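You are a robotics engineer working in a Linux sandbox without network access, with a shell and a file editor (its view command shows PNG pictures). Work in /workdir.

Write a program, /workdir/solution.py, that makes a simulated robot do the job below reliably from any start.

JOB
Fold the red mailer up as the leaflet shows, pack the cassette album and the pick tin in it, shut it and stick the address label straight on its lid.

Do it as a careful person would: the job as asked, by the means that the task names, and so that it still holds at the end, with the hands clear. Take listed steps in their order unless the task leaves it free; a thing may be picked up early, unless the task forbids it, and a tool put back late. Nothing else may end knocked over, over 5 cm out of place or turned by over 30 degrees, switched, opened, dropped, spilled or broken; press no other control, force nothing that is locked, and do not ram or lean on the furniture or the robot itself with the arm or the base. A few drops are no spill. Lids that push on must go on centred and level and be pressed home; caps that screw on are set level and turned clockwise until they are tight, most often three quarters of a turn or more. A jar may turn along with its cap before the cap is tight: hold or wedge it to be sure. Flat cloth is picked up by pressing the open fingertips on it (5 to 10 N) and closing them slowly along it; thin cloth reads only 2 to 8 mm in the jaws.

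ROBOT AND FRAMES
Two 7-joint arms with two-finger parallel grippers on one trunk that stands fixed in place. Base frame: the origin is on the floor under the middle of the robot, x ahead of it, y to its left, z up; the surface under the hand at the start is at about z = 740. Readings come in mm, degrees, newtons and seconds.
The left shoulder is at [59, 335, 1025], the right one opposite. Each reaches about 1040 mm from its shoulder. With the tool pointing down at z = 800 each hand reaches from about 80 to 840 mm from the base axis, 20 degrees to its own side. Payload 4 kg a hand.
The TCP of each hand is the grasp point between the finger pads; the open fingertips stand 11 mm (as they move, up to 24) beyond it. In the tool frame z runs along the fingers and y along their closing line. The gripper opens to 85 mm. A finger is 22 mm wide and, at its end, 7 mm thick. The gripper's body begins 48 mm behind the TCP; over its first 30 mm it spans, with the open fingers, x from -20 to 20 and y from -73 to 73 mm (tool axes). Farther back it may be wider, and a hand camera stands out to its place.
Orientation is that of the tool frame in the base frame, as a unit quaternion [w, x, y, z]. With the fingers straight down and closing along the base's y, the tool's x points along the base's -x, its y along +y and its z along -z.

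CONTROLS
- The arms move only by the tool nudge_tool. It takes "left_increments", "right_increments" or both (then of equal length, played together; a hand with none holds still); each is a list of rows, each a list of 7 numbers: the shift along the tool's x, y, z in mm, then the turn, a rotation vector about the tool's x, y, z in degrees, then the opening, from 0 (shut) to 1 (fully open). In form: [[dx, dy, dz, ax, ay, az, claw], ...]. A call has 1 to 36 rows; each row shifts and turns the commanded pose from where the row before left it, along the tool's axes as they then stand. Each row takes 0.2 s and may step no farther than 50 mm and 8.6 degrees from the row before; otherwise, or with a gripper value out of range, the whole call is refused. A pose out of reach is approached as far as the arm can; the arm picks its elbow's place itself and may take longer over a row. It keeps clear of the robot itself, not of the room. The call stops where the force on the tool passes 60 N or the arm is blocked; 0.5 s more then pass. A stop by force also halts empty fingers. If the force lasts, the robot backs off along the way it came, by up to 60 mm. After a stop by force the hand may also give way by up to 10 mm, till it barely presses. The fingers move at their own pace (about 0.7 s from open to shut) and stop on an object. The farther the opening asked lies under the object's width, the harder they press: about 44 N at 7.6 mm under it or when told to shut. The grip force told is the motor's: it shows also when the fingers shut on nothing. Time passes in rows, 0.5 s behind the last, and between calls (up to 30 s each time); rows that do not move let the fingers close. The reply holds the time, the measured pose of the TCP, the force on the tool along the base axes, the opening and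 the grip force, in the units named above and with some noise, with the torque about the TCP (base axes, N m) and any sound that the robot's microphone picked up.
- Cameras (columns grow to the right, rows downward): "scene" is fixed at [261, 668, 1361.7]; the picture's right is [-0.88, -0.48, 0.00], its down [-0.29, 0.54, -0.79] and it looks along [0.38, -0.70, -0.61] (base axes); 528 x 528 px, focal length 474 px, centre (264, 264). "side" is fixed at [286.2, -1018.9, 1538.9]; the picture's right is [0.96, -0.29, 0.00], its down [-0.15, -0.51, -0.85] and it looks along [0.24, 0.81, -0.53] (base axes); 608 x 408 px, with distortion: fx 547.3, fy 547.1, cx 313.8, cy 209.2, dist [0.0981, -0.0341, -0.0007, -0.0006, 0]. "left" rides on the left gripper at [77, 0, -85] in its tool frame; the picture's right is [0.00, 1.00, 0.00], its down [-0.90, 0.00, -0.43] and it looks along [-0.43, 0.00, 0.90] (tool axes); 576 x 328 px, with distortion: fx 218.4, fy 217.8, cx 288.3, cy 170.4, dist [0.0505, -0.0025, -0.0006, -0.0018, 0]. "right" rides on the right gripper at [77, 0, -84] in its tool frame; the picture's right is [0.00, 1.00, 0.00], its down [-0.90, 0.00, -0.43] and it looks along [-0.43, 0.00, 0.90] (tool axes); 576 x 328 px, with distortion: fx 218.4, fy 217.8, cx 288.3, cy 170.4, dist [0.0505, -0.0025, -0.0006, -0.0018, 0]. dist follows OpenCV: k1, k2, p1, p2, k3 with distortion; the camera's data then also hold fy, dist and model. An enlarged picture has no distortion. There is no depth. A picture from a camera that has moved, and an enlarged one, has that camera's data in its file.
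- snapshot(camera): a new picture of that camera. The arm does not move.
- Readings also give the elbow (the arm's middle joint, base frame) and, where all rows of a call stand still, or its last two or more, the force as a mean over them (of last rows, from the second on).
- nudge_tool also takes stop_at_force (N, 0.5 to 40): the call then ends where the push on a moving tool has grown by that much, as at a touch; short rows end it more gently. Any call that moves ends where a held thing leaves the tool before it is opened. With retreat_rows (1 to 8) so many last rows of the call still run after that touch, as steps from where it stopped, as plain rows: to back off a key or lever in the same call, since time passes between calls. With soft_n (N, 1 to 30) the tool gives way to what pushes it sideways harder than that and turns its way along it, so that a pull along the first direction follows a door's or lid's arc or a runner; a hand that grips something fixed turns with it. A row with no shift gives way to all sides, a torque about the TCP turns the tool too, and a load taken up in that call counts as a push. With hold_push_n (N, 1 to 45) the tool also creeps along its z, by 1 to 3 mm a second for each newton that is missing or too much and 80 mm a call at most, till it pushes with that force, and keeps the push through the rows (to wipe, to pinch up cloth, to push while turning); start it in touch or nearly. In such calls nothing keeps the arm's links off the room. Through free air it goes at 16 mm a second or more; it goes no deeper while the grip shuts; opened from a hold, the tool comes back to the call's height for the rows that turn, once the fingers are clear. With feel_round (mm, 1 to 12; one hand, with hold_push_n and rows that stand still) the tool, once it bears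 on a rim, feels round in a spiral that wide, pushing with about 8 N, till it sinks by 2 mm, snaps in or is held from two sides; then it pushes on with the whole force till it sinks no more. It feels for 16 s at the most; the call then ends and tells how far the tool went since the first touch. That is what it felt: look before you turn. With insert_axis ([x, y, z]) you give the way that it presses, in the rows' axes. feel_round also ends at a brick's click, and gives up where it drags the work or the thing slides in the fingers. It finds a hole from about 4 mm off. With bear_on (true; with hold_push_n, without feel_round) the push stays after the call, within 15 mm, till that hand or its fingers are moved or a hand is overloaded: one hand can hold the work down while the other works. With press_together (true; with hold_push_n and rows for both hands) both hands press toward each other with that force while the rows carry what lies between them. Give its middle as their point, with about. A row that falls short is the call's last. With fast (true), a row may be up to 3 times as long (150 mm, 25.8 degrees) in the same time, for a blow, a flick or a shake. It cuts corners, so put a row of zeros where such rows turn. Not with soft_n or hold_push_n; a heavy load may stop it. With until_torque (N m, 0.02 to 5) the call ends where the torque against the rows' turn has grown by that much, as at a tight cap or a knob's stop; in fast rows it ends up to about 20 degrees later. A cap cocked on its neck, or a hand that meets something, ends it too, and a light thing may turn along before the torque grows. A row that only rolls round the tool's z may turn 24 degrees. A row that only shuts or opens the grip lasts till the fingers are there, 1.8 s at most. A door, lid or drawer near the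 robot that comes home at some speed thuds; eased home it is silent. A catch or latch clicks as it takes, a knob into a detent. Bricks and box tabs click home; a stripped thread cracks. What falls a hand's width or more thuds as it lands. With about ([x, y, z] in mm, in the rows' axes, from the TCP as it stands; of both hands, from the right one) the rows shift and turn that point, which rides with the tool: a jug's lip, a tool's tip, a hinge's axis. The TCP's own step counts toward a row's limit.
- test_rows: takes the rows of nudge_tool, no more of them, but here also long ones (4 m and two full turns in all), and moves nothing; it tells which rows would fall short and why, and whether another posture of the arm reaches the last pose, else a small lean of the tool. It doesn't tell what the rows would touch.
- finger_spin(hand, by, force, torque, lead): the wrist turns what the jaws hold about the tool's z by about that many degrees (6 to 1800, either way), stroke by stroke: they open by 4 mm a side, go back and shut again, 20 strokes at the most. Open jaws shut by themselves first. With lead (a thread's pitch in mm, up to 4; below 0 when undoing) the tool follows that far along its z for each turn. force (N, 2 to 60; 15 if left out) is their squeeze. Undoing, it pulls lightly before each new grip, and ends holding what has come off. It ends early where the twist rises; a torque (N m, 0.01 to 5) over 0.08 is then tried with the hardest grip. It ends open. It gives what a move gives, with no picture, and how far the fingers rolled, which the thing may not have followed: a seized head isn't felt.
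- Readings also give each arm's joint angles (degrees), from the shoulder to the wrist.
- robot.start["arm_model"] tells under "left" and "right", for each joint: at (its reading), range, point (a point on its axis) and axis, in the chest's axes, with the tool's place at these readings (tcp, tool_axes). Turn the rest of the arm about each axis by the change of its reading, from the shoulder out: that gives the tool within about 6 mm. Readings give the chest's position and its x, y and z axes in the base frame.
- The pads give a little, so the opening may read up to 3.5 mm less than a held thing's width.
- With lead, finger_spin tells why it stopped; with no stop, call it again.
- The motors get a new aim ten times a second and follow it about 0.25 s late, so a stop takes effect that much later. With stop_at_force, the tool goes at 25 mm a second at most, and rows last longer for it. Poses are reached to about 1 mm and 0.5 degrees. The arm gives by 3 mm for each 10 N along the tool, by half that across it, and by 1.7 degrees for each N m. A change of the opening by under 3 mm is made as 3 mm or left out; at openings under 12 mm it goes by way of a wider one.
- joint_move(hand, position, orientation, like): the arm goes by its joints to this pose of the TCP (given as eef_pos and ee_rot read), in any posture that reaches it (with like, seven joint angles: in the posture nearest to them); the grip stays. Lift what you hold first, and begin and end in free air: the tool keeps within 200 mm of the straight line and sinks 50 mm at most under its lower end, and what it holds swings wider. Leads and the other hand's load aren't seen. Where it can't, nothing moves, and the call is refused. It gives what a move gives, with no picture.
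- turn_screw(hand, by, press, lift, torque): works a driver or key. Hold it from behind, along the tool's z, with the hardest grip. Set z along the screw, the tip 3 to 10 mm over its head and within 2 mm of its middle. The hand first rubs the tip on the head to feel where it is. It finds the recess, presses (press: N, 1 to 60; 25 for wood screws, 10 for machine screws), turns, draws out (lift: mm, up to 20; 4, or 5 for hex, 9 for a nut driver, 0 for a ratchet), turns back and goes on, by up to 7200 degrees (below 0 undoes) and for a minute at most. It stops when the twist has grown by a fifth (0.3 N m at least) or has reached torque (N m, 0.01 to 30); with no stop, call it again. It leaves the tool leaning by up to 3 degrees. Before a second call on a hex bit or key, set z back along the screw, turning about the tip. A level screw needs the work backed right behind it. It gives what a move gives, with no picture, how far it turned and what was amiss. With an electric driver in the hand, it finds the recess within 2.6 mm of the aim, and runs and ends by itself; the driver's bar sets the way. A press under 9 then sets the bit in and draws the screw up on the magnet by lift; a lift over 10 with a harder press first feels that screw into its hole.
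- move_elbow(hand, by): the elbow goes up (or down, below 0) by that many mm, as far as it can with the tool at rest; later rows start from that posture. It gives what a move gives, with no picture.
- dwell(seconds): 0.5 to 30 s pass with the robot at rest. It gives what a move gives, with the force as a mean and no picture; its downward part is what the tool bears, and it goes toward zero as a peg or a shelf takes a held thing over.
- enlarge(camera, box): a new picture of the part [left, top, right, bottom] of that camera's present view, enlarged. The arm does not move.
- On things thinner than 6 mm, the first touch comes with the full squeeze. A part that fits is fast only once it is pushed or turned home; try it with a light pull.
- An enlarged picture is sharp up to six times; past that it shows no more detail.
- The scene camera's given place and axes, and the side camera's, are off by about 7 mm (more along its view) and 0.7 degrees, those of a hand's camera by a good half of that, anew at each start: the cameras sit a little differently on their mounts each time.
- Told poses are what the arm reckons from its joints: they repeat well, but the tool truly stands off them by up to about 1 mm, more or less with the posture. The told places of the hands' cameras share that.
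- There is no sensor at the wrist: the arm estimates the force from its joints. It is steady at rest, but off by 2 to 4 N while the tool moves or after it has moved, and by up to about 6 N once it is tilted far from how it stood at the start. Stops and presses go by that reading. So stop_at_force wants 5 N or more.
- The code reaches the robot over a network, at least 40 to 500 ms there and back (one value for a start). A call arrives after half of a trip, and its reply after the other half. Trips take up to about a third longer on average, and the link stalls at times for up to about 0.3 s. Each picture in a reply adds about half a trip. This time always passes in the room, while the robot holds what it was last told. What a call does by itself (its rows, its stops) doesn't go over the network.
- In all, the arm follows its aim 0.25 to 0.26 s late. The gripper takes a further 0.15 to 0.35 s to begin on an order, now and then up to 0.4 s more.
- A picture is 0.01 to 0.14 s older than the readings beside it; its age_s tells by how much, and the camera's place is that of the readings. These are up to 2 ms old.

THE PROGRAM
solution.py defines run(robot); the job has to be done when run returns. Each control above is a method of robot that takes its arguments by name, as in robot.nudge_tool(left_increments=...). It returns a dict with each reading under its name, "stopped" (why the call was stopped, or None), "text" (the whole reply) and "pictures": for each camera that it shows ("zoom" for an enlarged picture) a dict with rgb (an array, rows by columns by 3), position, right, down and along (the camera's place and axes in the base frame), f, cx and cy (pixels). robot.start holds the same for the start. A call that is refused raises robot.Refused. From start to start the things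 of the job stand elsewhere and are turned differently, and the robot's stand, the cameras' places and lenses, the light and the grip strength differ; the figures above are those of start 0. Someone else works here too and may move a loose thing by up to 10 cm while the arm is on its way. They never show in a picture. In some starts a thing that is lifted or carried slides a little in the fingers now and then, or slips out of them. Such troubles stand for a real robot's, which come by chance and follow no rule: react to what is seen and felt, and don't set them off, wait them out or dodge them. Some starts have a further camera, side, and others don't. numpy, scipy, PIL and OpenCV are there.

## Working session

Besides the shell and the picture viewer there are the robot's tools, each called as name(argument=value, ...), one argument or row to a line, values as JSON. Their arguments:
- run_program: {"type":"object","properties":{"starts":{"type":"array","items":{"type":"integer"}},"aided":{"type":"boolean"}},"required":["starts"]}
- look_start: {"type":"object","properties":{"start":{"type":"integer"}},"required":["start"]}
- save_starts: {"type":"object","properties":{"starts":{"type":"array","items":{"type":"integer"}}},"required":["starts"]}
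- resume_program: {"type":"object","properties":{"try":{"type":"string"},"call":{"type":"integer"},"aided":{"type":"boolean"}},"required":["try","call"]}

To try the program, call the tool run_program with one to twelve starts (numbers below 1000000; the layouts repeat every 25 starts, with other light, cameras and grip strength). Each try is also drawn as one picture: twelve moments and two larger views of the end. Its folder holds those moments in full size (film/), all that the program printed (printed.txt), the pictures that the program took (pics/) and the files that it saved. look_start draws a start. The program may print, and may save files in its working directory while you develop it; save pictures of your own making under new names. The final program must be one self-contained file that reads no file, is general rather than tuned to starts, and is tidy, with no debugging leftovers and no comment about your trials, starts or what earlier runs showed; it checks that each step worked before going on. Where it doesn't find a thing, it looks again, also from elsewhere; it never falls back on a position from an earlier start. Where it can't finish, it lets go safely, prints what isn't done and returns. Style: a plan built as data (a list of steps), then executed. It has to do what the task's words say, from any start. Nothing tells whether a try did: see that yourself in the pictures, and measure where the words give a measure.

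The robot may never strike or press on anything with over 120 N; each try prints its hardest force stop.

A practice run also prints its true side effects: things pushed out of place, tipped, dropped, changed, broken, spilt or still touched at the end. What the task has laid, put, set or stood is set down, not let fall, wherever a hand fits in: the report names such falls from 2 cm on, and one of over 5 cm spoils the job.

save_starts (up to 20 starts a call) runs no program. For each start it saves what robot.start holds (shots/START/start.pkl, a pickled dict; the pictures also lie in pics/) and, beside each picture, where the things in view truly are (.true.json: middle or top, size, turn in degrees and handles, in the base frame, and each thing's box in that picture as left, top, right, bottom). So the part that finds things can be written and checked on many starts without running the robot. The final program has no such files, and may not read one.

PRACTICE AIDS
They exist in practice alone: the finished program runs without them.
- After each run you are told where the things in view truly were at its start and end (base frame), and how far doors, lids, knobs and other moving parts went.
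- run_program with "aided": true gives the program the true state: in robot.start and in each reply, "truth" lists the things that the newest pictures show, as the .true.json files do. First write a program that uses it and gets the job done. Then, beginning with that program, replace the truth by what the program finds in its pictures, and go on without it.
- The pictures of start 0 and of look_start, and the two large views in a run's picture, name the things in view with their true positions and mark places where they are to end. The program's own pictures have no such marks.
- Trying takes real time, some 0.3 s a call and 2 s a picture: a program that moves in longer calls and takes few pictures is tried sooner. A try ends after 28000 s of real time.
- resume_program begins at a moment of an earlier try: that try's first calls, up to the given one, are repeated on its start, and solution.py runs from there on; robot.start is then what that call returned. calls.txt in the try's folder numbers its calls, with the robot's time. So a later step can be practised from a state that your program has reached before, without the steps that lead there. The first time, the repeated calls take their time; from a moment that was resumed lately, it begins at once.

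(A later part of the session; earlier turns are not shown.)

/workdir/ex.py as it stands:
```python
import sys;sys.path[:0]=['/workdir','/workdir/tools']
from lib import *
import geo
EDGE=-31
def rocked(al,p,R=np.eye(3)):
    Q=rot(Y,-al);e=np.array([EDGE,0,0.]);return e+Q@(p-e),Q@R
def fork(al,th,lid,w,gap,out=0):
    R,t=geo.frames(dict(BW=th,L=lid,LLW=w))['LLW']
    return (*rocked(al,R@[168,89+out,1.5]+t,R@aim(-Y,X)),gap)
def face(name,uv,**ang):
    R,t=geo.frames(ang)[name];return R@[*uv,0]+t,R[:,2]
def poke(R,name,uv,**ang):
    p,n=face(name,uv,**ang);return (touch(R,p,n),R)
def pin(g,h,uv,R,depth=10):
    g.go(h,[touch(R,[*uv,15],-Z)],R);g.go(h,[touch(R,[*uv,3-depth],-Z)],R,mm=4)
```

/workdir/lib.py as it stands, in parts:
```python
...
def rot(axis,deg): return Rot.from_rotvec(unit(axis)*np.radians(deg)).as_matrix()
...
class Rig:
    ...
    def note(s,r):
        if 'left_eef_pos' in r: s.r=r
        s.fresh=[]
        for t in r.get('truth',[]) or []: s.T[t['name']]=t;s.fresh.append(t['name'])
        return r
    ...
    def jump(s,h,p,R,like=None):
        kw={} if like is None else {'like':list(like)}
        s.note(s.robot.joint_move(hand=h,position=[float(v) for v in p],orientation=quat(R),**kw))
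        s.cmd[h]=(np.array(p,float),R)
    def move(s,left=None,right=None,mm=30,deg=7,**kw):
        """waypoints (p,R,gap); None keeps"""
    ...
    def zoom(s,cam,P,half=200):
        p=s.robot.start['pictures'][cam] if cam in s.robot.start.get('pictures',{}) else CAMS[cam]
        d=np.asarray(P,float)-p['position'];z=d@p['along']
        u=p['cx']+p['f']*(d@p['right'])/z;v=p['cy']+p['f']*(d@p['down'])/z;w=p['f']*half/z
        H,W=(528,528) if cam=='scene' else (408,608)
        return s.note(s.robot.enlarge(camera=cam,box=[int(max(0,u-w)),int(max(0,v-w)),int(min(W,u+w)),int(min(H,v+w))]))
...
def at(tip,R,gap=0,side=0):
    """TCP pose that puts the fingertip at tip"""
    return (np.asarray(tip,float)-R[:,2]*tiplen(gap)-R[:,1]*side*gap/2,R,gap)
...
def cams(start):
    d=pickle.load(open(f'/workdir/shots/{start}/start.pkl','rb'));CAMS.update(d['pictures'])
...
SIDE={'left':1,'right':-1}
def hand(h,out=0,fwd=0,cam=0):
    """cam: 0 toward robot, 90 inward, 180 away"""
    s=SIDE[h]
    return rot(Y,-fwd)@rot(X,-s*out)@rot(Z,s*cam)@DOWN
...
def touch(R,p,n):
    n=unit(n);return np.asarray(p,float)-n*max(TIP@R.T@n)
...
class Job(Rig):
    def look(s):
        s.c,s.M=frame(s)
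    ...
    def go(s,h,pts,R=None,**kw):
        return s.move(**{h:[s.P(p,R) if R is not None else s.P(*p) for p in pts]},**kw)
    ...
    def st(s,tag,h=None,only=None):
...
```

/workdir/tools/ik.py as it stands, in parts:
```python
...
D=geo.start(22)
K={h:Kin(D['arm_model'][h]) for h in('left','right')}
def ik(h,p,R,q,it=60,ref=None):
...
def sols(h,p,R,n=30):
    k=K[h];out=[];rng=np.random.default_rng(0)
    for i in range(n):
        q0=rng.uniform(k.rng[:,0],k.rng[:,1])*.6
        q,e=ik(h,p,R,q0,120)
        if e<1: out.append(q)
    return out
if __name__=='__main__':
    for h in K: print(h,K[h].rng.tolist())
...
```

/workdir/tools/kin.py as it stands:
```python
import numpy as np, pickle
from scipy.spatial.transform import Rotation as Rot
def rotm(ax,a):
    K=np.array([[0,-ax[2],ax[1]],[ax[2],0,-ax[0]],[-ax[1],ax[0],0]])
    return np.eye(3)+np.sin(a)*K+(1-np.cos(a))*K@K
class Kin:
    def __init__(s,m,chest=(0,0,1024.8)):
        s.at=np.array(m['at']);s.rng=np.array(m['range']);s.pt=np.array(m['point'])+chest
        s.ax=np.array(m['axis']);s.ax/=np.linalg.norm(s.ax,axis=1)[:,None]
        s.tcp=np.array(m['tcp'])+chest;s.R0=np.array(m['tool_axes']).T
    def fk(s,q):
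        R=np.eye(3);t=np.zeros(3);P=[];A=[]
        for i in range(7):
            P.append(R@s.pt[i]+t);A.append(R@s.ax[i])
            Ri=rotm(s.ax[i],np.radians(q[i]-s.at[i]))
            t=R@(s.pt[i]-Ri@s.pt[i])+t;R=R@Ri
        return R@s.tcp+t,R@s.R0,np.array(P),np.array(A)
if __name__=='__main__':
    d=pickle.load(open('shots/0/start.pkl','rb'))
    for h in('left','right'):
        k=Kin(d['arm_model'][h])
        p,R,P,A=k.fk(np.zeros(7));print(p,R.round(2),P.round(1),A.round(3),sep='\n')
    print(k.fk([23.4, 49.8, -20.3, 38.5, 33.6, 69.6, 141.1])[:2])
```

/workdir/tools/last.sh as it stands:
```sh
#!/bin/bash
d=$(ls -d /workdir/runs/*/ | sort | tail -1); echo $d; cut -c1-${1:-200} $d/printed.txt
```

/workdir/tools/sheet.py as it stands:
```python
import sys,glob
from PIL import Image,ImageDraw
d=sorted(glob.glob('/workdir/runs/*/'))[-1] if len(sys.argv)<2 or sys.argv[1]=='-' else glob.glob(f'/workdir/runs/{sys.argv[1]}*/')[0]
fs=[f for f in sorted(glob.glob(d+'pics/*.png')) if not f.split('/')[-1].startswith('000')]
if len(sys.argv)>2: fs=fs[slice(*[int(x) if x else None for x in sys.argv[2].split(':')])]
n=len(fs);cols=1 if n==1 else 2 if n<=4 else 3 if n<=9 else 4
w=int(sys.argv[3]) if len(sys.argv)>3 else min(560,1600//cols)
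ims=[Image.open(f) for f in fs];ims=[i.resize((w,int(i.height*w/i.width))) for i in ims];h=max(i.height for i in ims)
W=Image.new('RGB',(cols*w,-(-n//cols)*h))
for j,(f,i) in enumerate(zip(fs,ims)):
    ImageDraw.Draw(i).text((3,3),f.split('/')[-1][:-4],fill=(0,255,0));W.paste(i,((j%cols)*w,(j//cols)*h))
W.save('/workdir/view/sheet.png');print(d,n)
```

resume_program(
  try="runs/020_start22",
  call=24,
  aided=true,
)

```text
start 22: the program ran to its end; ended at 189 s after 26 calls; force stops 0; side effects: order box is still touched; picture: runs/021_start22/film.png
truly, at the start (base frame, mm): red mailer middle [633.0, 1.0, 741.0], turned -85.0 degrees; cassette album middle [741.0, 218.0, 774.0], turned -69.0 degrees; red mailer inside top [637.0, 2.0, 743.0], turned -85.0 degrees; pick tin middle [746.0, 333.0, 750.0], turned -102.0 degrees; address label middle [728.0, -198.0, 816.0], turned -106.0 degrees; red mailer left inner wall middle [619.0, 172.0, 741.0], turned to 0.0 degrees (shut 90.0, open 0.0); red mailer left front ear middle [546.0, 103.0, 741.0], turned to -0.0 degrees (shut 90.0, open 0.0); red mailer left wall top middle [621.0, 144.0, 741.0], turned to 0.0 degrees (shut 90.0, open 0.0); red mailer left outer wall middle [624.0, 115.0, 741.0], turned to -0.0 degrees (shut 90.0, open 0.0); red mailer left back ear middle [702.0, 116.0, 741.0], turned to 0.0 degrees (shut 90.0, open 0.0); red mailer right front ear middle [565.0, -113.0, 741.0], turned to -0.0 degrees (shut 90.0, open 0.0); red mailer front wall middle [555.0, -5.0, 741.0], turned to 0.0 degrees (shut 90.0, open 0.0); red mailer right wall top middle [646.0, -141.0, 741.0], turned to 0.0 degrees (shut 90.0, open 0.0); red mailer right outer wall middle [643.0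, -112.0, 741.0], turned to -0.0 degrees (shut 90.0, open 0.0); red mailer right inner wall middle [648.0, -169.0, 741.0], turned to 0.0 degrees (shut 90.0, open 0.0); red mailer left lid wing middle [783.0, 110.0, 741.0], turned to 0.0 degrees (shut 90.0, open 0.0)
truly, at the end (base frame, mm): red mailer middle [514.0, -2.0, 741.0], turned -86.0 degrees; cassette album middle [741.0, 218.0, 774.0], turned -69.0 degrees; red mailer inside top [518.0, -1.0, 743.0], turned -86.0 degrees; pick tin middle [746.0, 333.0, 750.0], turned -102.0 degrees; address label middle [728.0, -198.0, 816.0], turned -106.0 degrees; red mailer front wall middle [454.0, -5.0, 766.0], turned to 75.1 degrees (shut 90.0, open 0.0); red mailer back wall middle [575.0, 2.0, 766.0], turned to 75.1 degrees (shut 90.0, open 0.0); red mailer left outer wall middle [507.0, 112.0, 742.0], turned to 0.1 degrees (shut 90.0, open 0.0); red mailer left front ear middle [448.0, 103.0, 765.0], turned to 0.0 degrees (shut 90.0, open 0.0); red mailer left back ear middle [568.0, 110.0, 765.0], turned to 0.0 degrees (shut 90.0, open 0.0); red mailer left wall top middle [506.0, 141.0, 742.0], turned to -0.0 degrees (shut 90.0, open 0.0); red mailer lid middle [594.0, 3.0, 842.0], turned to 1.1 degrees (shut 90.0, open 0.0); red mailer left lid wing middle [586.0, 98.0, 843.0], turned to 5.7 degrees (shut 90.0, open 0.0); red mailer left inner wall middle [504.0, 169.0, 742.0], turned to -0.0 degrees (shut 90.0, open 0.0); red mailer right outer wall middle [521.0, -115.0, 742.0], turned to 0.2 degrees (shut 90.0, open 0.0); red mailer right front ear middle [461.0, -113.0, 765.0], turned to 0.0 degrees (shut 90.0, open 0.0)
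truly, parts that move: red mailer left inner wall turns from 90 (shut) to 0 (open) degrees: 0 at the start, 0 to 0 on the way, -0 at the end; red mailer left front ear turns from 90 (shut) to 0 (open) degrees: -0 at the start, -0 to -0 on the way, 0 at the end; red mailer left wall top turns from 90 (shut) to 0 (open) degrees: 0 at the start, 0 to 0 on the way, -0 at the end; red mailer left outer wall turns from 90 (shut) to 0 (open) degrees: -0 at the start, -0 to 0.1 on the way, 0.1 at the end; red mailer left back ear turns from 90 (shut) to 0 (open) degrees: 0 at the start, 0 to 0 on the way, 0 at the end; red mailer right front ear turns from 90 (shut) to 0 (open) degrees: -0 at the start, -0 to -0 on the way, 0 at the end; red mailer front wall turns from 90 (shut) to 0 (open) degrees: 0 at the start, -0.4 to 126.7 on the way, 75.1 at the end; red mailer right wall top turns from 90 (shut) to 0 (open) degrees: 0 at the start, 0 to 0 on the way, 0 at the end
57 140 box[511, 0, 741] 1 0 | BW=118 LLW=2 ROW=1 | l[ -2.6  89.  101. ] F[ 1.5  2.9 12.1] e6 r[ 2.1 10.8 10.5] F[-13.9  -9.8  43.8] e12  
58 155 box[511, 0, 741] 1 0 | BW=130 L=-2 | l[-21.6  88.8  87.5] F[-0.4  4.  12.5] e8 r[ 2.1 11.  10.5] F[-12.9 -10.3  43.2] e12  
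   q left [-55, 119, -84, 97, 28, 46, 116]
89 held box[512, 0, 741] 1 0 | BW=132 L=-4 | l[-20.6  89.1  86.7] F[ 1.7  3.1 10.3] e7  
[91.5] stopped stop=stopped in row 5 (left hand): the held thing left the tool; the commanded pose is now the measured one
    l [534.3 113.4 849.4] err [-63.1  -1.5  -1.5] ang 32.1 F [2.7 1.4 1.3] gap 6.7 q [-50 112 -83  92  17  45 109]
    r [499.8  11.5 766.5] err [ 0.5  1.8 12.5] ang 1.2 F [-2.9 -2.6  5.8] gap 0.0 q [ 29  67 -45 116 120  82  30]
    TEXT ['stopped in row 5 (left hand): the held thing left the tool; the commanded pose is now the measured one']
94 off box[511, 0, 741] 2 0 | BW=76 L=1 LLW=6 | l[ 80.5 148.6 112.2] F[ 2.5 -1.3  0.8] e0  
   q left [-36, 69, -82, 104, 52, 47, 123]
103 pin box[511, 0, 741] 2 0 | BW=76 L=1 LLW=6 | l[-0.7 24.1  3.9] F[-3.8  4.9 20.4] e10  
[-85.5 -30.   15.2] [-88.3 -30.   18.1]
110 140 box[514, -1, 741] 3 0 | BW=75 FW=121 L=1 LLW=6 | l[ 1.6 22.3  3.9] F[-1.2  1.8 18.1] e10 r[-27.1 -27.3  42.7] F[-3.  -0.4  5.3] e16  
112 150 box[514, -1, 741] 3 0 | BW=75 FW=126 L=1 LLW=6 | l[ 1.6 22.3  3.9] F[-1.2  2.  18.5] e10 r[-23.7 -27.1  39.4] F[-1.9 -2.   4.8] e16  
144 off box[514, -1, 741] 4 0 | BW=75 FW=75 L=1 LLW=6 |  
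   q right [18, 81, -76, 145, 113, 117, 24]
152 ear box[514, -1, 741] 4 0 | BW=75 FW=75 L=1 LLW=6 | r[-36.3 -55.   75.2] F[-0.5 -3.2  0.5] e61  
165 off box[514, -2, 741] 4 0 | BW=75 FW=75 L=1 LLW=6 | r[-72.2 -95.2  81.4] F[-0.3 -0.8  0.5] e80  
173 ear box[514, -2, 741] 4 0 | BW=75 FW=75 L=1 LLW=6 | r[  1.7 -54.4 115.2] F[-0.3 -3.1  0.6] e100  
186 off box[514, -2, 741] 4 0 | BW=75 FW=75 L=1 LLW=6 | r[ -6.5 -94.6 150.7] F[-0.3 -1.1 -0.3] e149
```

```bash
cd /workdir && cat >> tools/ik.py <<'EOF'
EOF
cat > /tmp/t.py <<'EOF'
import sys;sys.path[:0]=['/workdir','/workdir/tools']
from ik import *
from ex import *
def follow(h,ps,q,ref=None,n=15):
    q=np.array(q,float);p,R=K[h].fk(q)[:2]
    for p1,R1,*_ in ps:
        rv=Rot.from_matrix(R.T@R1).as_rotvec()
        for t in np.linspace(0,1,n)[1:]: q,e=ik(h,p+(p1-p)*t,R@Rot.from_rotvec(rv*t).as_matrix(),q,ref=ref)
        p,R=p1,R1
    P=K[h].fk(q)[2];print(q.round(),'err %.1f'%e,'elbow',P[3].round(),'wrist',P[5].round());return q
c=np.array([515,0,740.])
W=lambda t,R,g=0:at(c+t,R,g)
print('obs [-36,69,-82,104,52,47,123]')
follow('left',[W(*fork(0,82,-10,0,40,60)),W([0,150,130],hand('left',60,0,90)),W([-5,100,110],hand('left',35))],[-50,112,-83,92,17,45,109])
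print('obs [35,66,-49,122,114,88,23]')
follow('right',[W([-40,-30,70],hand('right',10,10)),W([-62,10,25],hand('right',0,50))],[-14,58,-45,100,18,26,151])
print('obs [74,44,24,112,39,13,85]')
follow('right',[W([-40,-30,70],hand('right',10,10)),W([-62,30,25],hand('right',0,30))],[-14,58,-45,100,18,26,151])
print('obs [-54,117,-83,97,24,44,120]')
follow('left',[W(*fork(25,0,0,20,6))]+[W(*fork(0,th,-8-12*(th-45)/90,20-20*(th-45)/90,6)) for th in (45,90,135)],[-46,91,-84,82,20,45,16])
print('obs [-16,60,-50,100,29,27,142] [-14,58,-45,100,18,26,151]')
for h in('left','right'):
    s=SIDE[h];follow(h,[W([125,s*110,200],hand(h,30)),W([125,s*50,15],hand(h,30)),W([5,s*50,15],hand(h,30))],D[h+'_joint angles'])
EOF
python3 /tmp/t.py; tools/last.sh 160 | head -0
```

```text
obs [-36,69,-82,104,52,47,123]
[-36.  70. -83. 102.  52.  50. 125.] err 0.0 elbow [ 373.  570. 1172.] wrist [ 510.  291. 1123.]
obs [35,66,-49,122,114,88,23]
[106.  68.  58. 123.  21.  -7.  78.] err 0.0 elbow [ -43.   48. 1179.] wrist [197.  10. 980.]
obs [74,44,24,112,39,13,85]
[ 74.  44.  24. 111.  40.  14.  83.] err 0.0 elbow [ 147.  -48. 1325.] wrist [ 286.   30. 1054.]
obs [-54,117,-83,97,24,44,120]
[-53. 126. -97.  95.  42.  53. 104.] err 0.1 elbow [260. 611. 783.] wrist [506. 423. 835.]
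obs [-16,60,-50,100,29,27,142] [-14,58,-45,100,18,26,151]
[-16.  60. -50. 100.  27.  27. 144.] err 0.0 elbow [ 406.  435. 1240.] wrist [ 520.  217. 1044.]
[-11.  56. -40. 100.   7.  25. 161.] err 0.0 elbow [ 397. -402. 1266.] wrist [ 520. -217. 1044.]
```

```bash
cd /workdir && python3 - <<'EOF'
import re
s=open('tools/ik.py').read()
s=s[:s.index("if __name__")]
s+='''
def track(h,ps,q):
    q=np.array(q,float);p,R=ps[0][:2];Q=[q];worst=0
    for p1,R1,*_ in ps[1:]:
        rv=Rot.from_matrix(R.T@R1).as_rotvec();n=int(max(np.linalg.norm(p1-p)/25,np.linalg.norm(rv)/.1))+1
        for t in np.linspace(0,1,n+1)[1:]:
            q,e=ik(h,p+(p1-p)*t,R@Rot.from_rotvec(rv*t).as_matrix(),q,8);Q.append(q);worst=max(worst,e)
        p,R=p1,R1
    return np.array(Q),worst
def score(h,Q):
    k=K[h];m=np.minimum(Q-k.rng[:,0],k.rng[:,1]-Q).min()
    E=np.array([k.fk(q)[2][3] for q in Q[::3]]);s=SIDE[h]
    return min(m,np.abs(Q[:,5]).min()+5,(E[:,2].min()-880)/5,(E[:,1]*s+np.maximum(E[:,0]-100,0)).min()/5,30)
def best(h,ps,near=None,n=24,show=False):
    out=[]
    for q in sols(h,*ps[0][:2],n):
        if q[1]<0: continue
        Q,e=track(h,ps,q)
        sc=score(h,Q)-e*3-(0 if near is None else np.abs(q-near).max()/40)
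        out.append((sc,q,Q[-1]))
    out.sort(key=lambda t:-t[0])
    if show:
        for sc,a,b in out[:4]: print('  %.0f'%sc,a.round(),b.round())
    return out[0]
'''
s=s.replace("q0=rng.uniform(k.rng[:,0],k.rng[:,1])*.6","q0=rng.uniform(k.rng[:,0],k.rng[:,1])*.7;q0[0]*=.4;q0[1]=60;q0[2]*=.7")
open('tools/ik.py','w').write(s)
s=open('ex.py').read()
s+='''
import ik
def begin(g,h,path):
    """joint move to the first pose of a path, in a posture that suits the whole path"""
    ps=[g.P(*p) for p in path]
    sc,q,q1=ik.best(h,ps,np.array(g.r[h+'_joint angles']))
    g.jump(h,*ps[0][:2],like=[float(v) for v in q]);print('   posture',h,round(sc),q.round().astype(int).tolist(),np.array(g.r[h+'_joint angles']).round().astype(int).tolist())
'''
open('ex.py','w').write(s)
EOF
cat runs/021_start22/calls.txt | tail -27 | tr '\n' ';'
cat > solution.py <<'EOF'
import sys;sys.path[:0]=['/workdir','/workdir/tools']
from ex import *
def run(robot):
    g=Job(robot);cams(22);g.look()
    RL=hand('left',35)
    RR=hand('right',0,25)
    def wall(a):
        if a>=65: return poke(RR,'FW',(-54-35,-30),FW=a)
        return (face('FW',(-104,-30),FW=a)[0]+RR@[11,0,18],RR)
    path=[([-125,-30,90],RR),([-125,-30,-22],RR)]+[wall(a) for a in range(0,151,10)]
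    begin(g,'right',path)
    pin(g,'left',(0,25),RL,14);g.st('pin','left');g.look()
    g.go('right',path[1:2]);g.go('right',path[2:11],mm=8);g.st('80',['left','right'])
    g.go('right',path[11:-1],mm=8);g.st('140',['left','right'])
    g.go('right',path[-1:],mm=8);g.st('150',['left','right'])
    g.note(robot.dwell(seconds=30))
    g.go('right',[wall(a) for a in range(130,49,-20)]+[([-110,-60,80],RR)]);g.st('off');g.look()
    RE=hand('right',40)
    fe=lambda a:poke(RE,'RFE',(-76,-117),FW=80,RFE=a)
    be=lambda a:poke(RE,'RBE',(76,-117),BW=80,RBE=a)
    begin(g,'right',[([-100,-140,80],RE),fe(-30),fe(140),be(-30),be(140)])
    g.go('right',[[-100,-125,30]],RE)
    g.go('right',[fe(a) for a in range(-30,151,10)],mm=8);g.st('ear',['right'])
    g.zoom('scene',g.c+[0,-40,30],130)
    g.note(robot.dwell(seconds=10))
    g.go('right',[fe(a) for a in range(120,39,-20)]);g.st('off',['right'])
    g.go('right',[[-30,-165,30],[95,-165,30]],RE)
    g.go('right',[be(a) for a in range(-30,151,10)],mm=8);g.st('ear',['right'])
    g.zoom('scene',g.c+[0,-40,30],130)
    g.note(robot.dwell(seconds=10))
    g.go('right',[be(a) for a in range(120,39,-20)]);g.st('off',['right'])
    g.go('right',[[20,-170,60]],RE)
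    g.zoom('scene',g.c+[0,-40,30],130);g.st('end')
EOF
```

```text
24 53.1 s nudge_tool;25 54.1 s nudge_tool;26 57.0 s nudge_tool;27 58.5 s nudge_tool;28 89.3 s dwell;29 91.5 s nudge_tool;30 94.1 s nudge_tool;31 98.7 s nudge_tool;32 100.5 s nudge_tool;33 102.7 s nudge_tool;34 104.5 s nudge_tool;35 110.3 s nudge_tool;36 111.5 s nudge_tool;37 142.3 s dwell;38 144.1 s nudge_tool;39 147.2 s nudge_tool;40 152.2 s nudge_tool;41 152.5 s enlarge;42 163.4 s dwell;43 165.3 s nudge_tool;44 167.6 s nudge_tool;45 173.4 s nudge_tool;46 173.7 s enlarge;47 184.7 s dwell;48 186.5 s nudge_tool;49 187.9 s nudge_tool;50 188.2 s enlarge;
```

resume_program(
  try="runs/021_start22",
  call=31,
  aided=true,
)

```text
start 22: the program ran to its end; ended at 197 s after 22 calls; force stops 0; side effects: order box is still touched; picture: runs/022_start22/film.png
truly, at the start (base frame, mm): red mailer middle [633.0, 1.0, 741.0], turned -85.0 degrees; cassette album middle [741.0, 218.0, 774.0], turned -69.0 degrees; red mailer inside top [637.0, 2.0, 743.0], turned -85.0 degrees; pick tin middle [746.0, 333.0, 750.0], turned -102.0 degrees; address label middle [728.0, -198.0, 816.0], turned -106.0 degrees; red mailer left inner wall middle [619.0, 172.0, 741.0], turned to 0.0 degrees (shut 90.0, open 0.0); red mailer left front ear middle [546.0, 103.0, 741.0], turned to -0.0 degrees (shut 90.0, open 0.0); red mailer left wall top middle [621.0, 144.0, 741.0], turned to 0.0 degrees (shut 90.0, open 0.0); red mailer left outer wall middle [624.0, 115.0, 741.0], turned to -0.0 degrees (shut 90.0, open 0.0); red mailer left back ear middle [702.0, 116.0, 741.0], turned to 0.0 degrees (shut 90.0, open 0.0); red mailer right front ear middle [565.0, -113.0, 741.0], turned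 to -0.0 degrees (shut 90.0, open 0.0); red mailer front wall middle [555.0, -5.0, 741.0], turned to 0.0 degrees (shut 90.0, open 0.0); red mailer right wall top middle [646.0, -141.0, 741.0], turned to 0.0 degrees (shut 90.0, open 0.0); red mailer right outer wall middle [643.0, -112.0, 741.0], turned to -0.0 degrees (shut 90.0, open 0.0); red mailer right inner wall middle [648.0, -169.0, 741.0], turned to 0.0 degrees (shut 90.0, open 0.0); red mailer left lid wing middle [783.0, 110.0, 741.0], turned to 0.0 degrees (shut 90.0, open 0.0)
truly, at the end (base frame, mm): red mailer middle [516.0, -1.0, 741.0], turned -86.0 degrees; cassette album middle [741.0, 218.0, 774.0], turned -69.0 degrees; red mailer inside top [520.0, -1.0, 743.0], turned -86.0 degrees; pick tin middle [746.0, 333.0, 750.0], turned -102.0 degrees; address label middle [728.0, -198.0, 816.0], turned -106.0 degrees; red mailer front wall middle [456.0, -5.0, 766.0], turned to 76.3 degrees (shut 90.0, open 0.0); red mailer back wall middle [578.0, 4.0, 766.0], turned to 70.5 degrees (shut 90.0, open 0.0); red mailer left outer wall middle [507.0, 113.0, 742.0], turned to 0.0 degrees (shut 90.0, open 0.0); red mailer right inner wall middle [528.0, -172.0, 742.0], turned to 0.0 degrees (shut 90.0, open 0.0); red mailer right wall top middle [526.0, -143.0, 742.0], turned to 0.0 degrees (shut 90.0, open 0.0); red mailer left front ear middle [448.0, 103.0, 765.0], turned to -0.2 degrees (shut 90.0, open 0.0); red mailer left back ear middle [570.0, 112.0, 764.0], turned to 0.0 degrees (shut 90.0, open 0.0); red mailer left wall top middle [505.0, 142.0, 742.0], turned to -0.0 degrees (shut 90.0, open 0.0); red mailer right outer wall middle [524.0, -115.0, 742.0], turned to 0.0 degrees (shut 90.0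, open 0.0); red mailer right back ear middle [562.0, -85.0, 772.0], turned to 83.9 degrees (shut 90.0, open 0.0); red mailer right lid wing middle [610.0, -90.0, 841.0], turned to 1.4 degrees (shut 90.0, open 0.0)
truly, parts that move: red mailer left inner wall turns from 90 (shut) to 0 (open) degrees: 0 at the start, 0 to 0 on the way, -0 at the end; red mailer left front ear turns from 90 (shut) to 0 (open) degrees: -0 at the start, -12.3 to -0 on the way, -0.2 at the end; red mailer left wall top turns from 90 (shut) to 0 (open) degrees: 0 at the start, 0 to 0 on the way, -0 at the end; red mailer left outer wall turns from 90 (shut) to 0 (open) degrees: -0 at the start, -0 to 0.1 on the way, 0 at the end; red mailer left back ear turns from 90 (shut) to 0 (open) degrees: 0 at the start, 0 to 0 on the way, 0 at the end; red mailer right front ear turns from 90 (shut) to 0 (open) degrees: -0 at the start, -12.3 to 145.9 on the way, 85.9 at the end; red mailer front wall turns from 90 (shut) to 0 (open) degrees: 0 at the start, -0.4 to 140.5 on the way, 76.3 at the end; red mailer right wall top turns from 90 (shut) to 0 (open) degrees: 0 at the start, 0 to 0 on the way, 0 at the end
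   posture right 19 [11, 52, -73, 122, 85, 72, 53] [12, 50, -71, 122, 84, 70, 53]
106 pin box[511, 0, 741] 2 0 | BW=76 L=1 LLW=6 | l[ 1.7 25.1  3.8] F[-5.   5.3 20.8] e11  
112 80 box[515, -1, 741] 4 0 | BW=75 FW=70 L=1 LLW=6 | l[ 4.4 23.8  3.8] F[-0.6  2.3 19.1] e11 r[-73.9 -30.5  32.4] F[-3.2 -1.  -4.2] e2  
114 140 box[515, -1, 741] 4 0 | BW=75 FW=132 L=1 LLW=6 | l[ 4.5 23.8  3.8] F[-0.5  2.  19. ] e11 r[-31.3 -28.8  29.2] F[-3.4  0.   2.5] e3  
115 150 box[515, -1, 741] 4 0 | BW=75 FW=139 L=1 LFE=-7 LLW=6 RFE=-7 | l[ 4.5 23.8  3.8] F[-0.1  2.  18.9] e11 r[-27.  -28.8  25.3] F[-7.5 -2.5  6.4] e5  
149 off box[516, -1, 741] 4 0 | BW=75 FW=84 L=1 LLW=6 |  
   posture right 26 [-49, 79, -87, 117, 59, 48, 127] [-49, 79, -86, 117, 58, 48, 128]
160 ear box[515, -1, 741] 4 0 | BW=75 FW=78 RFE=146 | r[-31.  -63.5  28.4] F[-0.4 -2.6  1.2] e1  
173 off box[515, -1, 741] 4 0 | BW=75 FW=76 RFE=86 | r[ -48.2 -118.1   24.9] F[ 0.3 -0.5  1.7] e0  
182 ear box[516, -1, 741] 4 0 | BW=71 FW=76 RBE=142 RFE=86 RLW=1 | r[ 30.8 -63.1  28.5] F[-2.1 -2.4  3. ] e1  
195 off box[516, -1, 741] 4 0 | BW=70 FW=76 RBE=84 RFE=86 RLW=1 | r[  47.5 -117.6   25.3] F[-0.1 -0.4  2.5] e1  
196 end box[516, -1, 741] 4 0 | BW=70 FW=76 RBE=84 RLW=1 |
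```

```bash
cd /workdir && python3 tools/sheet.py - 0:3 520; cat runs/022_start22/calls.txt | tail -24 | cut -d' ' -f1,2,4 | tr '\n' ';'
```

```text
/workdir/runs/022_start22/ 3
30 94.1 nudge_tool;31 98.7 nudge_tool;32 102.2 joint_move;33 103.9 nudge_tool;34 106.1 nudge_tool;35 107.7 nudge_tool;36 112.1 nudge_tool;37 114.1 nudge_tool;38 115.3 nudge_tool;39 146.2 dwell;40 148.6 nudge_tool;41 153.7 joint_move;42 155.0 nudge_tool;43 160.2 nudge_tool;44 160.6 enlarge;45 171.6 dwell;46 173.4 nudge_tool;47 175.6 nudge_tool;48 181.6 nudge_tool;49 181.9 enlarge;50 192.9 dwell;51 194.7 nudge_tool;52 196.2 nudge_tool;53 196.4 enlarge;
```

View /workdir/view/sheet.png

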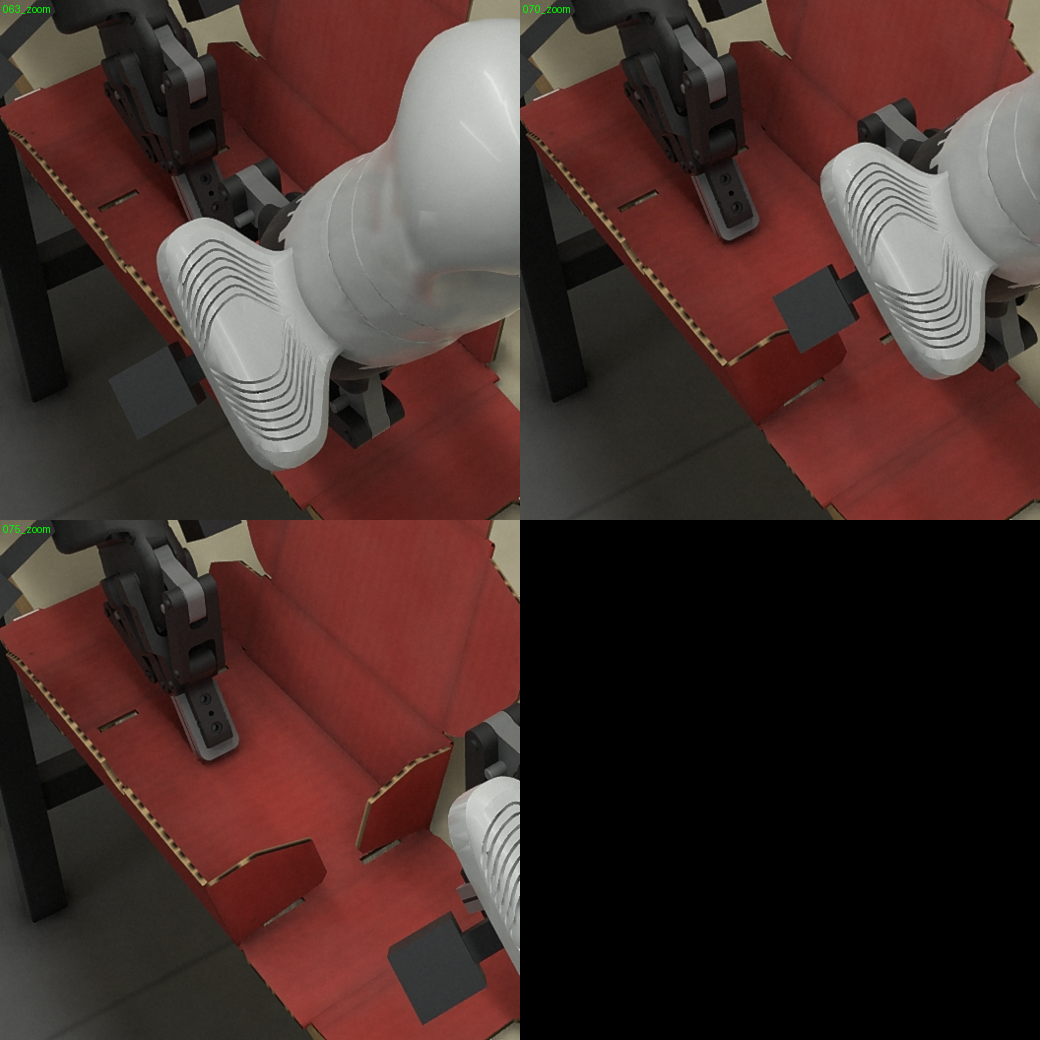

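```bash
cd /workdir && cat >> ex.py <<'EOF'
def drag(g,to,yaw=0,u=5,v=40,depth=8):
    RL,RR=hand('left',32),hand('right',32);zp=touch(RL,[0,0,3],-Z)[2]
    g.look()
    g.move(left=[g.P([u,v,15],RL)],right=[g.P([u,-v,15],RR)])
    g.move(left=[g.P([u,v,zp-depth],RL)],right=[g.P([u,-v,zp-depth],RR)],mm=4)
    g.c=np.array([*to,740.]);g.M=rot(Z,yaw)
    g.move(left=[g.P([u,v,zp-depth],RL)],right=[g.P([u,-v,zp-depth],RR)],mm=4,deg=1);g.st('drag')
    g.move(left=[g.P([u,v,15],RL)],right=[g.P([u,-v,15],RR)],mm=5);g.look()
ONE=np.array([[0,0,0],[0,7,0],[0,13,-6.5]],float)
def roll(h,o,ridge,u,out,gap=None,az=0,r=30):
    s=SIDE[h];n=h[0].upper()
    R=rot(Z,s*az)@hand(h,out)
    inward=-s*R[:,1]
    ang={n+'OW':o,n+'WT':ridge*.52,n+'IW':ridge*.48}
    pts=ONE*[1,-s,1]@R.T
    if o+ridge<90-out:
        p=face(n+'IW',(u,s*196),**ang)[0]+R[:,2]*20-inward*13
    else:
        p,nn=face(n+'IW',(u,s*(146+r)),**ang);p=p-nn*max(pts@nn)
    if gap is None:
        w,nw=face(n+'OW',(u,s*120),**ang);gap=(p-w)@nw/(inward@nw)
    return (p-inward*gap/2,R,gap)
EOF
cat > solution.py <<'EOF'
import sys;sys.path[:0]=['/workdir','/workdir/tools']
from ex import *
def run(robot):
    g=Job(robot);cams(22);g.look()
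    RL=hand('left',35);h='right'
    g.move(left=[g.P([5,30,20],RL)],right=[g.P([0,-110,100],hand(h,32)),g.P([5,-40,80],hand(h,32))])
    drag(g,(500,0),-1,u=10)
    g.go(h,[[5,-40,90],[-10,-140,110]],hand(h,32))
    pin(g,'left',(10,25),RL,14);g.st('pin','left');g.look()
    u0=484-g.c[0]-20
    A=[roll(h,a,.92*a,u0+(-20-u0)*np.clip((a-15)/40,0,1),38,40,15*(1-np.clip((a-15)/40,0,1))) for a in range(0,66,5)]
    B=[roll(h,o,rd,-20,out) for o,rd,out in((72,80,38),(80,85,38),(87,90,38),(89,105,32),(90,120,24),(90,135,16),(90,150,9),(90,165,3),(90,175,0))]
    for p in A[::2]+B: print(p[0],round(p[2],1),end='; ')
    p,R,gp=A[0]
    pre=[(p+[-10,-45,110],R,gp),(p+[-10,-45,-5],R,gp),(p+[0,0,-5],R,gp)]
    begin(g,h,pre+A+B)
    g.go(h,pre);g.st('under',h)
    g.go(h,A[:7],mm=8);g.st('30',h)
    g.go(h,A[7:],mm=8);g.st('65',h)
    g.zoom('side',g.c+[0,-60,40],130)
    g.go(h,B[:3],mm=6,deg=3);g.st('flat',h)
    g.zoom('side',g.c+[0,-60,40],130)
    g.go(h,B[3:6],mm=6,deg=3);g.st('135',h)
    g.note(robot.snapshot(camera='left'));g.st('135')
    g.go(h,B[6:],mm=4,deg=3);g.st('175',h);print(g.r['right_finger_gap'],g.r['right_finger_force'])
    g.note(robot.snapshot(camera='left'))
    R=hand(h)
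    g.go(h,[([-20,-85.2,22],R,6)]*4);g.st('pinch',h);print(g.r['right_finger_gap'],g.r['right_finger_force'],g.r['text'][-200:])
    g.go(h,[([-20,-85.2,22],R,30)]*4);g.st('open',h)
    g.go(h,[([-20,-85.2,100],R,30),([-20,-150,130],R,30)]);g.st('out',h)
    g.note(robot.snapshot(camera='left'));g.zoom('scene',g.c+[0,-60,40],130);g.st('end')
EOF
```

```text
(no output)
```

resume_program(
  try="runs/022_start22",
  call=53,
  aided=true,
)

```text
start 22: the program ran to its end; ended at 243 s after 24 calls; force stops 0; side effects: order box is still touched; picture: runs/023_start22/film.png
truly, at the start (base frame, mm): red mailer middle [633.0, 1.0, 741.0], turned -85.0 degrees; cassette album middle [741.0, 218.0, 774.0], turned -69.0 degrees; red mailer inside top [637.0, 2.0, 743.0], turned -85.0 degrees; pick tin middle [746.0, 333.0, 750.0], turned -102.0 degrees; address label middle [728.0, -198.0, 816.0], turned -106.0 degrees; red mailer left inner wall middle [619.0, 172.0, 741.0], turned to 0.0 degrees (shut 90.0, open 0.0); red mailer left front ear middle [546.0, 103.0, 741.0], turned to -0.0 degrees (shut 90.0, open 0.0); red mailer left wall top middle [621.0, 144.0, 741.0], turned to 0.0 degrees (shut 90.0, open 0.0); red mailer left outer wall middle [624.0, 115.0, 741.0], turned to -0.0 degrees (shut 90.0, open 0.0); red mailer left back ear middle [702.0, 116.0, 741.0], turned to 0.0 degrees (shut 90.0, open 0.0); red mailer right front ear middle [565.0, -113.0, 741.0], turned to -0.0 degrees (shut 90.0, open 0.0); red mailer front wall middle [555.0, -5.0, 741.0], turned to 0.0 degrees (shut 90.0, open 0.0); red mailer right wall top middle [646.0, -141.0, 741.0], turned to 0.0 degrees (shut 90.0, open 0.0); red mailer right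 outer wall middle [643.0, -112.0, 741.0], turned to -0.0 degrees (shut 90.0, open 0.0); red mailer right inner wall middle [648.0, -169.0, 741.0], turned to 0.0 degrees (shut 90.0, open 0.0); red mailer left lid wing middle [783.0, 110.0, 741.0], turned to 0.0 degrees (shut 90.0, open 0.0)
truly, at the end (base frame, mm): red mailer middle [510.0, -3.0, 741.0], turned -89.0 degrees; cassette album middle [741.0, 218.0, 774.0], turned -69.0 degrees; red mailer inside top [514.0, -3.0, 743.0], turned -89.0 degrees; pick tin middle [746.0, 333.0, 750.0], turned -102.0 degrees; address label middle [728.0, -198.0, 816.0], turned -106.0 degrees; red mailer right inner wall middle [512.0, -102.0, 805.0], turned to 60.0 degrees (shut 90.0, open 0.0); red mailer right wall top middle [512.0, -121.0, 786.0], turned to 27.8 degrees (shut 90.0, open 0.0); red mailer right front ear middle [471.0, -90.0, 772.0], turned to 85.8 degrees (shut 90.0, open 0.0); red mailer back wall middle [573.0, -2.0, 766.0], turned to 70.2 degrees (shut 90.0, open 0.0); red mailer left outer wall middle [508.0, 111.0, 742.0], turned to 0.0 degrees (shut 90.0, open 0.0); red mailer front wall middle [448.0, -4.0, 765.0], turned to 70.2 degrees (shut 90.0, open 0.0); red mailer right outer wall middle [512.0, -106.0, 762.0], turned to 54.0 degrees (shut 90.0, open 0.0); red mailer left back ear middle [570.0, 107.0, 764.0], turned to 0.0 degrees (shut 90.0, open 0.0); red mailer right back ear middle [552.0, -89.0, 772.0], turned to 83.9 degrees (shut 90.0, open 0.0); red mailer left front ear middle [446.0, 105.0, 764.0], turned to -0.2 degrees (shut 90.0, open 0.0); red mailer left wall top middle [508.0, 140.0, 742.0], turned to -0.0 degrees (shut 90.0, open 0.0)
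truly, parts that move: red mailer left inner wall turns from 90 (shut) to 0 (open) degrees: 0 at the start, 0 to 0 on the way, -0 at the end; red mailer left front ear turns from 90 (shut) to 0 (open) degrees: -0 at the start, -12.3 to -0 on the way, -0.2 at the end; red mailer left wall top turns from 90 (shut) to 0 (open) degrees: 0 at the start, 0 to 0 on the way, -0 at the end; red mailer left outer wall turns from 90 (shut) to 0 (open) degrees: -0 at the start, -0 to 0.1 on the way, 0 at the end; red mailer left back ear turns from 90 (shut) to 0 (open) degrees: 0 at the start, 0 to 0 on the way, 0 at the end; red mailer right front ear turns from 90 (shut) to 0 (open) degrees: -0 at the start, -12.3 to 145.9 on the way, 85.8 at the end; red mailer front wall turns from 90 (shut) to 0 (open) degrees: 0 at the start, -0.4 to 140.5 on the way, 70.2 at the end; red mailer right wall top turns from 90 (shut) to 0 (open) degrees: 0 at the start, 0 to 56.1 on the way, 27.8 at the end
0.6  59.9] 37.4; [-20.  -81.1  53.8] 40.5; [-20.  -74.2  46.6] 44.2; [-20.  -72.6  39.4] 42.2; [-20.  -73.   34.2] 37.2; [-20.  -75.1  30.3] 31.1; [-20.  -77.9  26.7] 24.5; [-20.  -81.4  23.9] 17.2; [-20.  -83.9  22.6] 12.1;    posture right 23 [-65, 75, -84, 120, 60, 43, 123] [-65, 75, -84, 120, 60, 44, 124]
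218 under box[509, -1, 741] 1 0 | BW=76 FW=74 L=-1 LLW=4 | r[ -48.5 -210.   -40.8] F[-0.8 -0.7  1.1] e1  
222 30 box[509, -2, 741] 1 0 | BW=76 FW=74 L=-1 RFE=78 RIW=8 ROW=36 RWT=9 | r[ -37.8 -180.8   36.8] F[ 0.4 -2.9  0. ] e1  
226 65 box[509, -2, 741] 1 0 | BW=73 FW=74 RBE=88 RFE=88 RIW=5 ROW=86 RWT=6 | r[ -19.8 -111.3   68.1] F[-0.2 -1.8  2.3] e1  
229 flat box[509, -2, 741] 1 0 | BW=72 FW=73 RBE=116 RFE=117 RIW=12 ROW=97 RWT=56 | r[-19.8 -75.2  47.2] F[ 0.4 -3.5  4.8] e1  
232 135 box[509, -2, 741] 1 0 | BW=70 FW=70 RBE=109 RFE=109 RIW=76 ROW=96 RWT=40 | r[-19.3 -71.   40.9] F[-1.8  0.2 20.3] e11  
232 135 box[509, -2, 741] 1 0 | BW=70 FW=70 RBE=108 RFE=108 RIW=77 ROW=96 RWT=40 |  
234 175 box[509, -2, 741] 1 0 | BW=70 FW=70 RBE=105 RFE=105 RIW=88 ROW=95 RWT=36 | r[-19.4 -76.5  45.5] F[-5.4 -0.2 39.5] e24  
20.8 24.6
236 pinch box[510, -2, 741] 1 0 | BW=70 FW=70 RBE=99 RFE=99 RIW=102 ROW=93 RWT=30 | r[-19.1 -79.4  44.7] F[-6.  -1.3 43.1] e23  
18.9 19.7 425.1, -371.9, 1229.9]
right joints allow a turn about the tool's z of: [360.0, -80.0]
chest position: [-1.6, 0.3, 1025.0]
chest axes: [[1.0, 0.0, 0.0016], [0.0, 1.0, -0.0002], [-0.0016, 0.0002, 1.0]]
240 open box[510, -2, 741] 1 0 | BW=70 FW=70 RBE=89 RFE=89 RIW=106 ROW=89 RWT=30 | r[-18.5 -76.7  34.3] F[-0.4  6.1 20.2] e15  
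[242.0] stopped stop=stopped in row 3 (right hand): the held thing left the tool; the commanded pose is now the measured one
    l [516.1  38.  764.7] err [-1.2 -0.1 11.8] ang 0.3 F [-0.4  1.2  5.4] gap 0.0 q [-23  76 -69 101  63  34 117]
    r [491.5 -86.7 837. ] err [ -0.1  64.6 -56.7] ang 0.1 F [-1.1 -0.1 -1.4] gap 29.6 q [ -5  59 -68  92  57  70 107]
    TEXT ['stopped in row 3 (right hand): the held thing left the tool; the commanded pose is now the measured one']
242 out box[510, -3, 741] 1 0 | BW=70 FW=70 RBE=84 RFE=86 RIW=60 ROW=54 RWT=28 | r[-19.  -85.4  73.2] F[-1.1 -0.1 -1.4] e0 stopped in row 3 (right hand): the held thing left the tool; the commanded pose is now the measured one 
242 end box[510, -3, 741] 1 0 | BW=70 FW=70 RBE=84 RFE=86 RIW=60 ROW=54 RWT=28 | stopped in row 3 (right hand): the held thing left the tool; the commanded pose is now the measured one
```

```bash
cd /workdir && python3 tools/sheet.py - 0:6 520; cat runs/023_start22/calls.txt | tail -28 | cut -d' ' -f1,2,4 | tr '\n' ';'
```

```text
/workdir/runs/023_start22/ 6
50 192.9 dwell;51 194.7 nudge_tool;52 196.2 nudge_tool;53 196.4 enlarge;54 198.6 nudge_tool;55 200.0 nudge_tool;56 201.9 nudge_tool;57 203.7 nudge_tool;58 205.3 nudge_tool;59 207.5 nudge_tool;60 208.5 nudge_tool;61 210.7 nudge_tool;62 214.4 joint_move;63 218.0 nudge_tool;64 222.2 nudge_tool;65 225.9 nudge_tool;66 226.2 enlarge;67 228.7 nudge_tool;68 229.0 enlarge;69 231.6 nudge_tool;70 231.9 snapshot;71 234.3 nudge_tool;72 234.6 snapshot;73 236.4 nudge_tool;74 240.3 nudge_tool;75 242.0 nudge_tool;76 242.3 snapshot;77 242.8 enlarge;
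```

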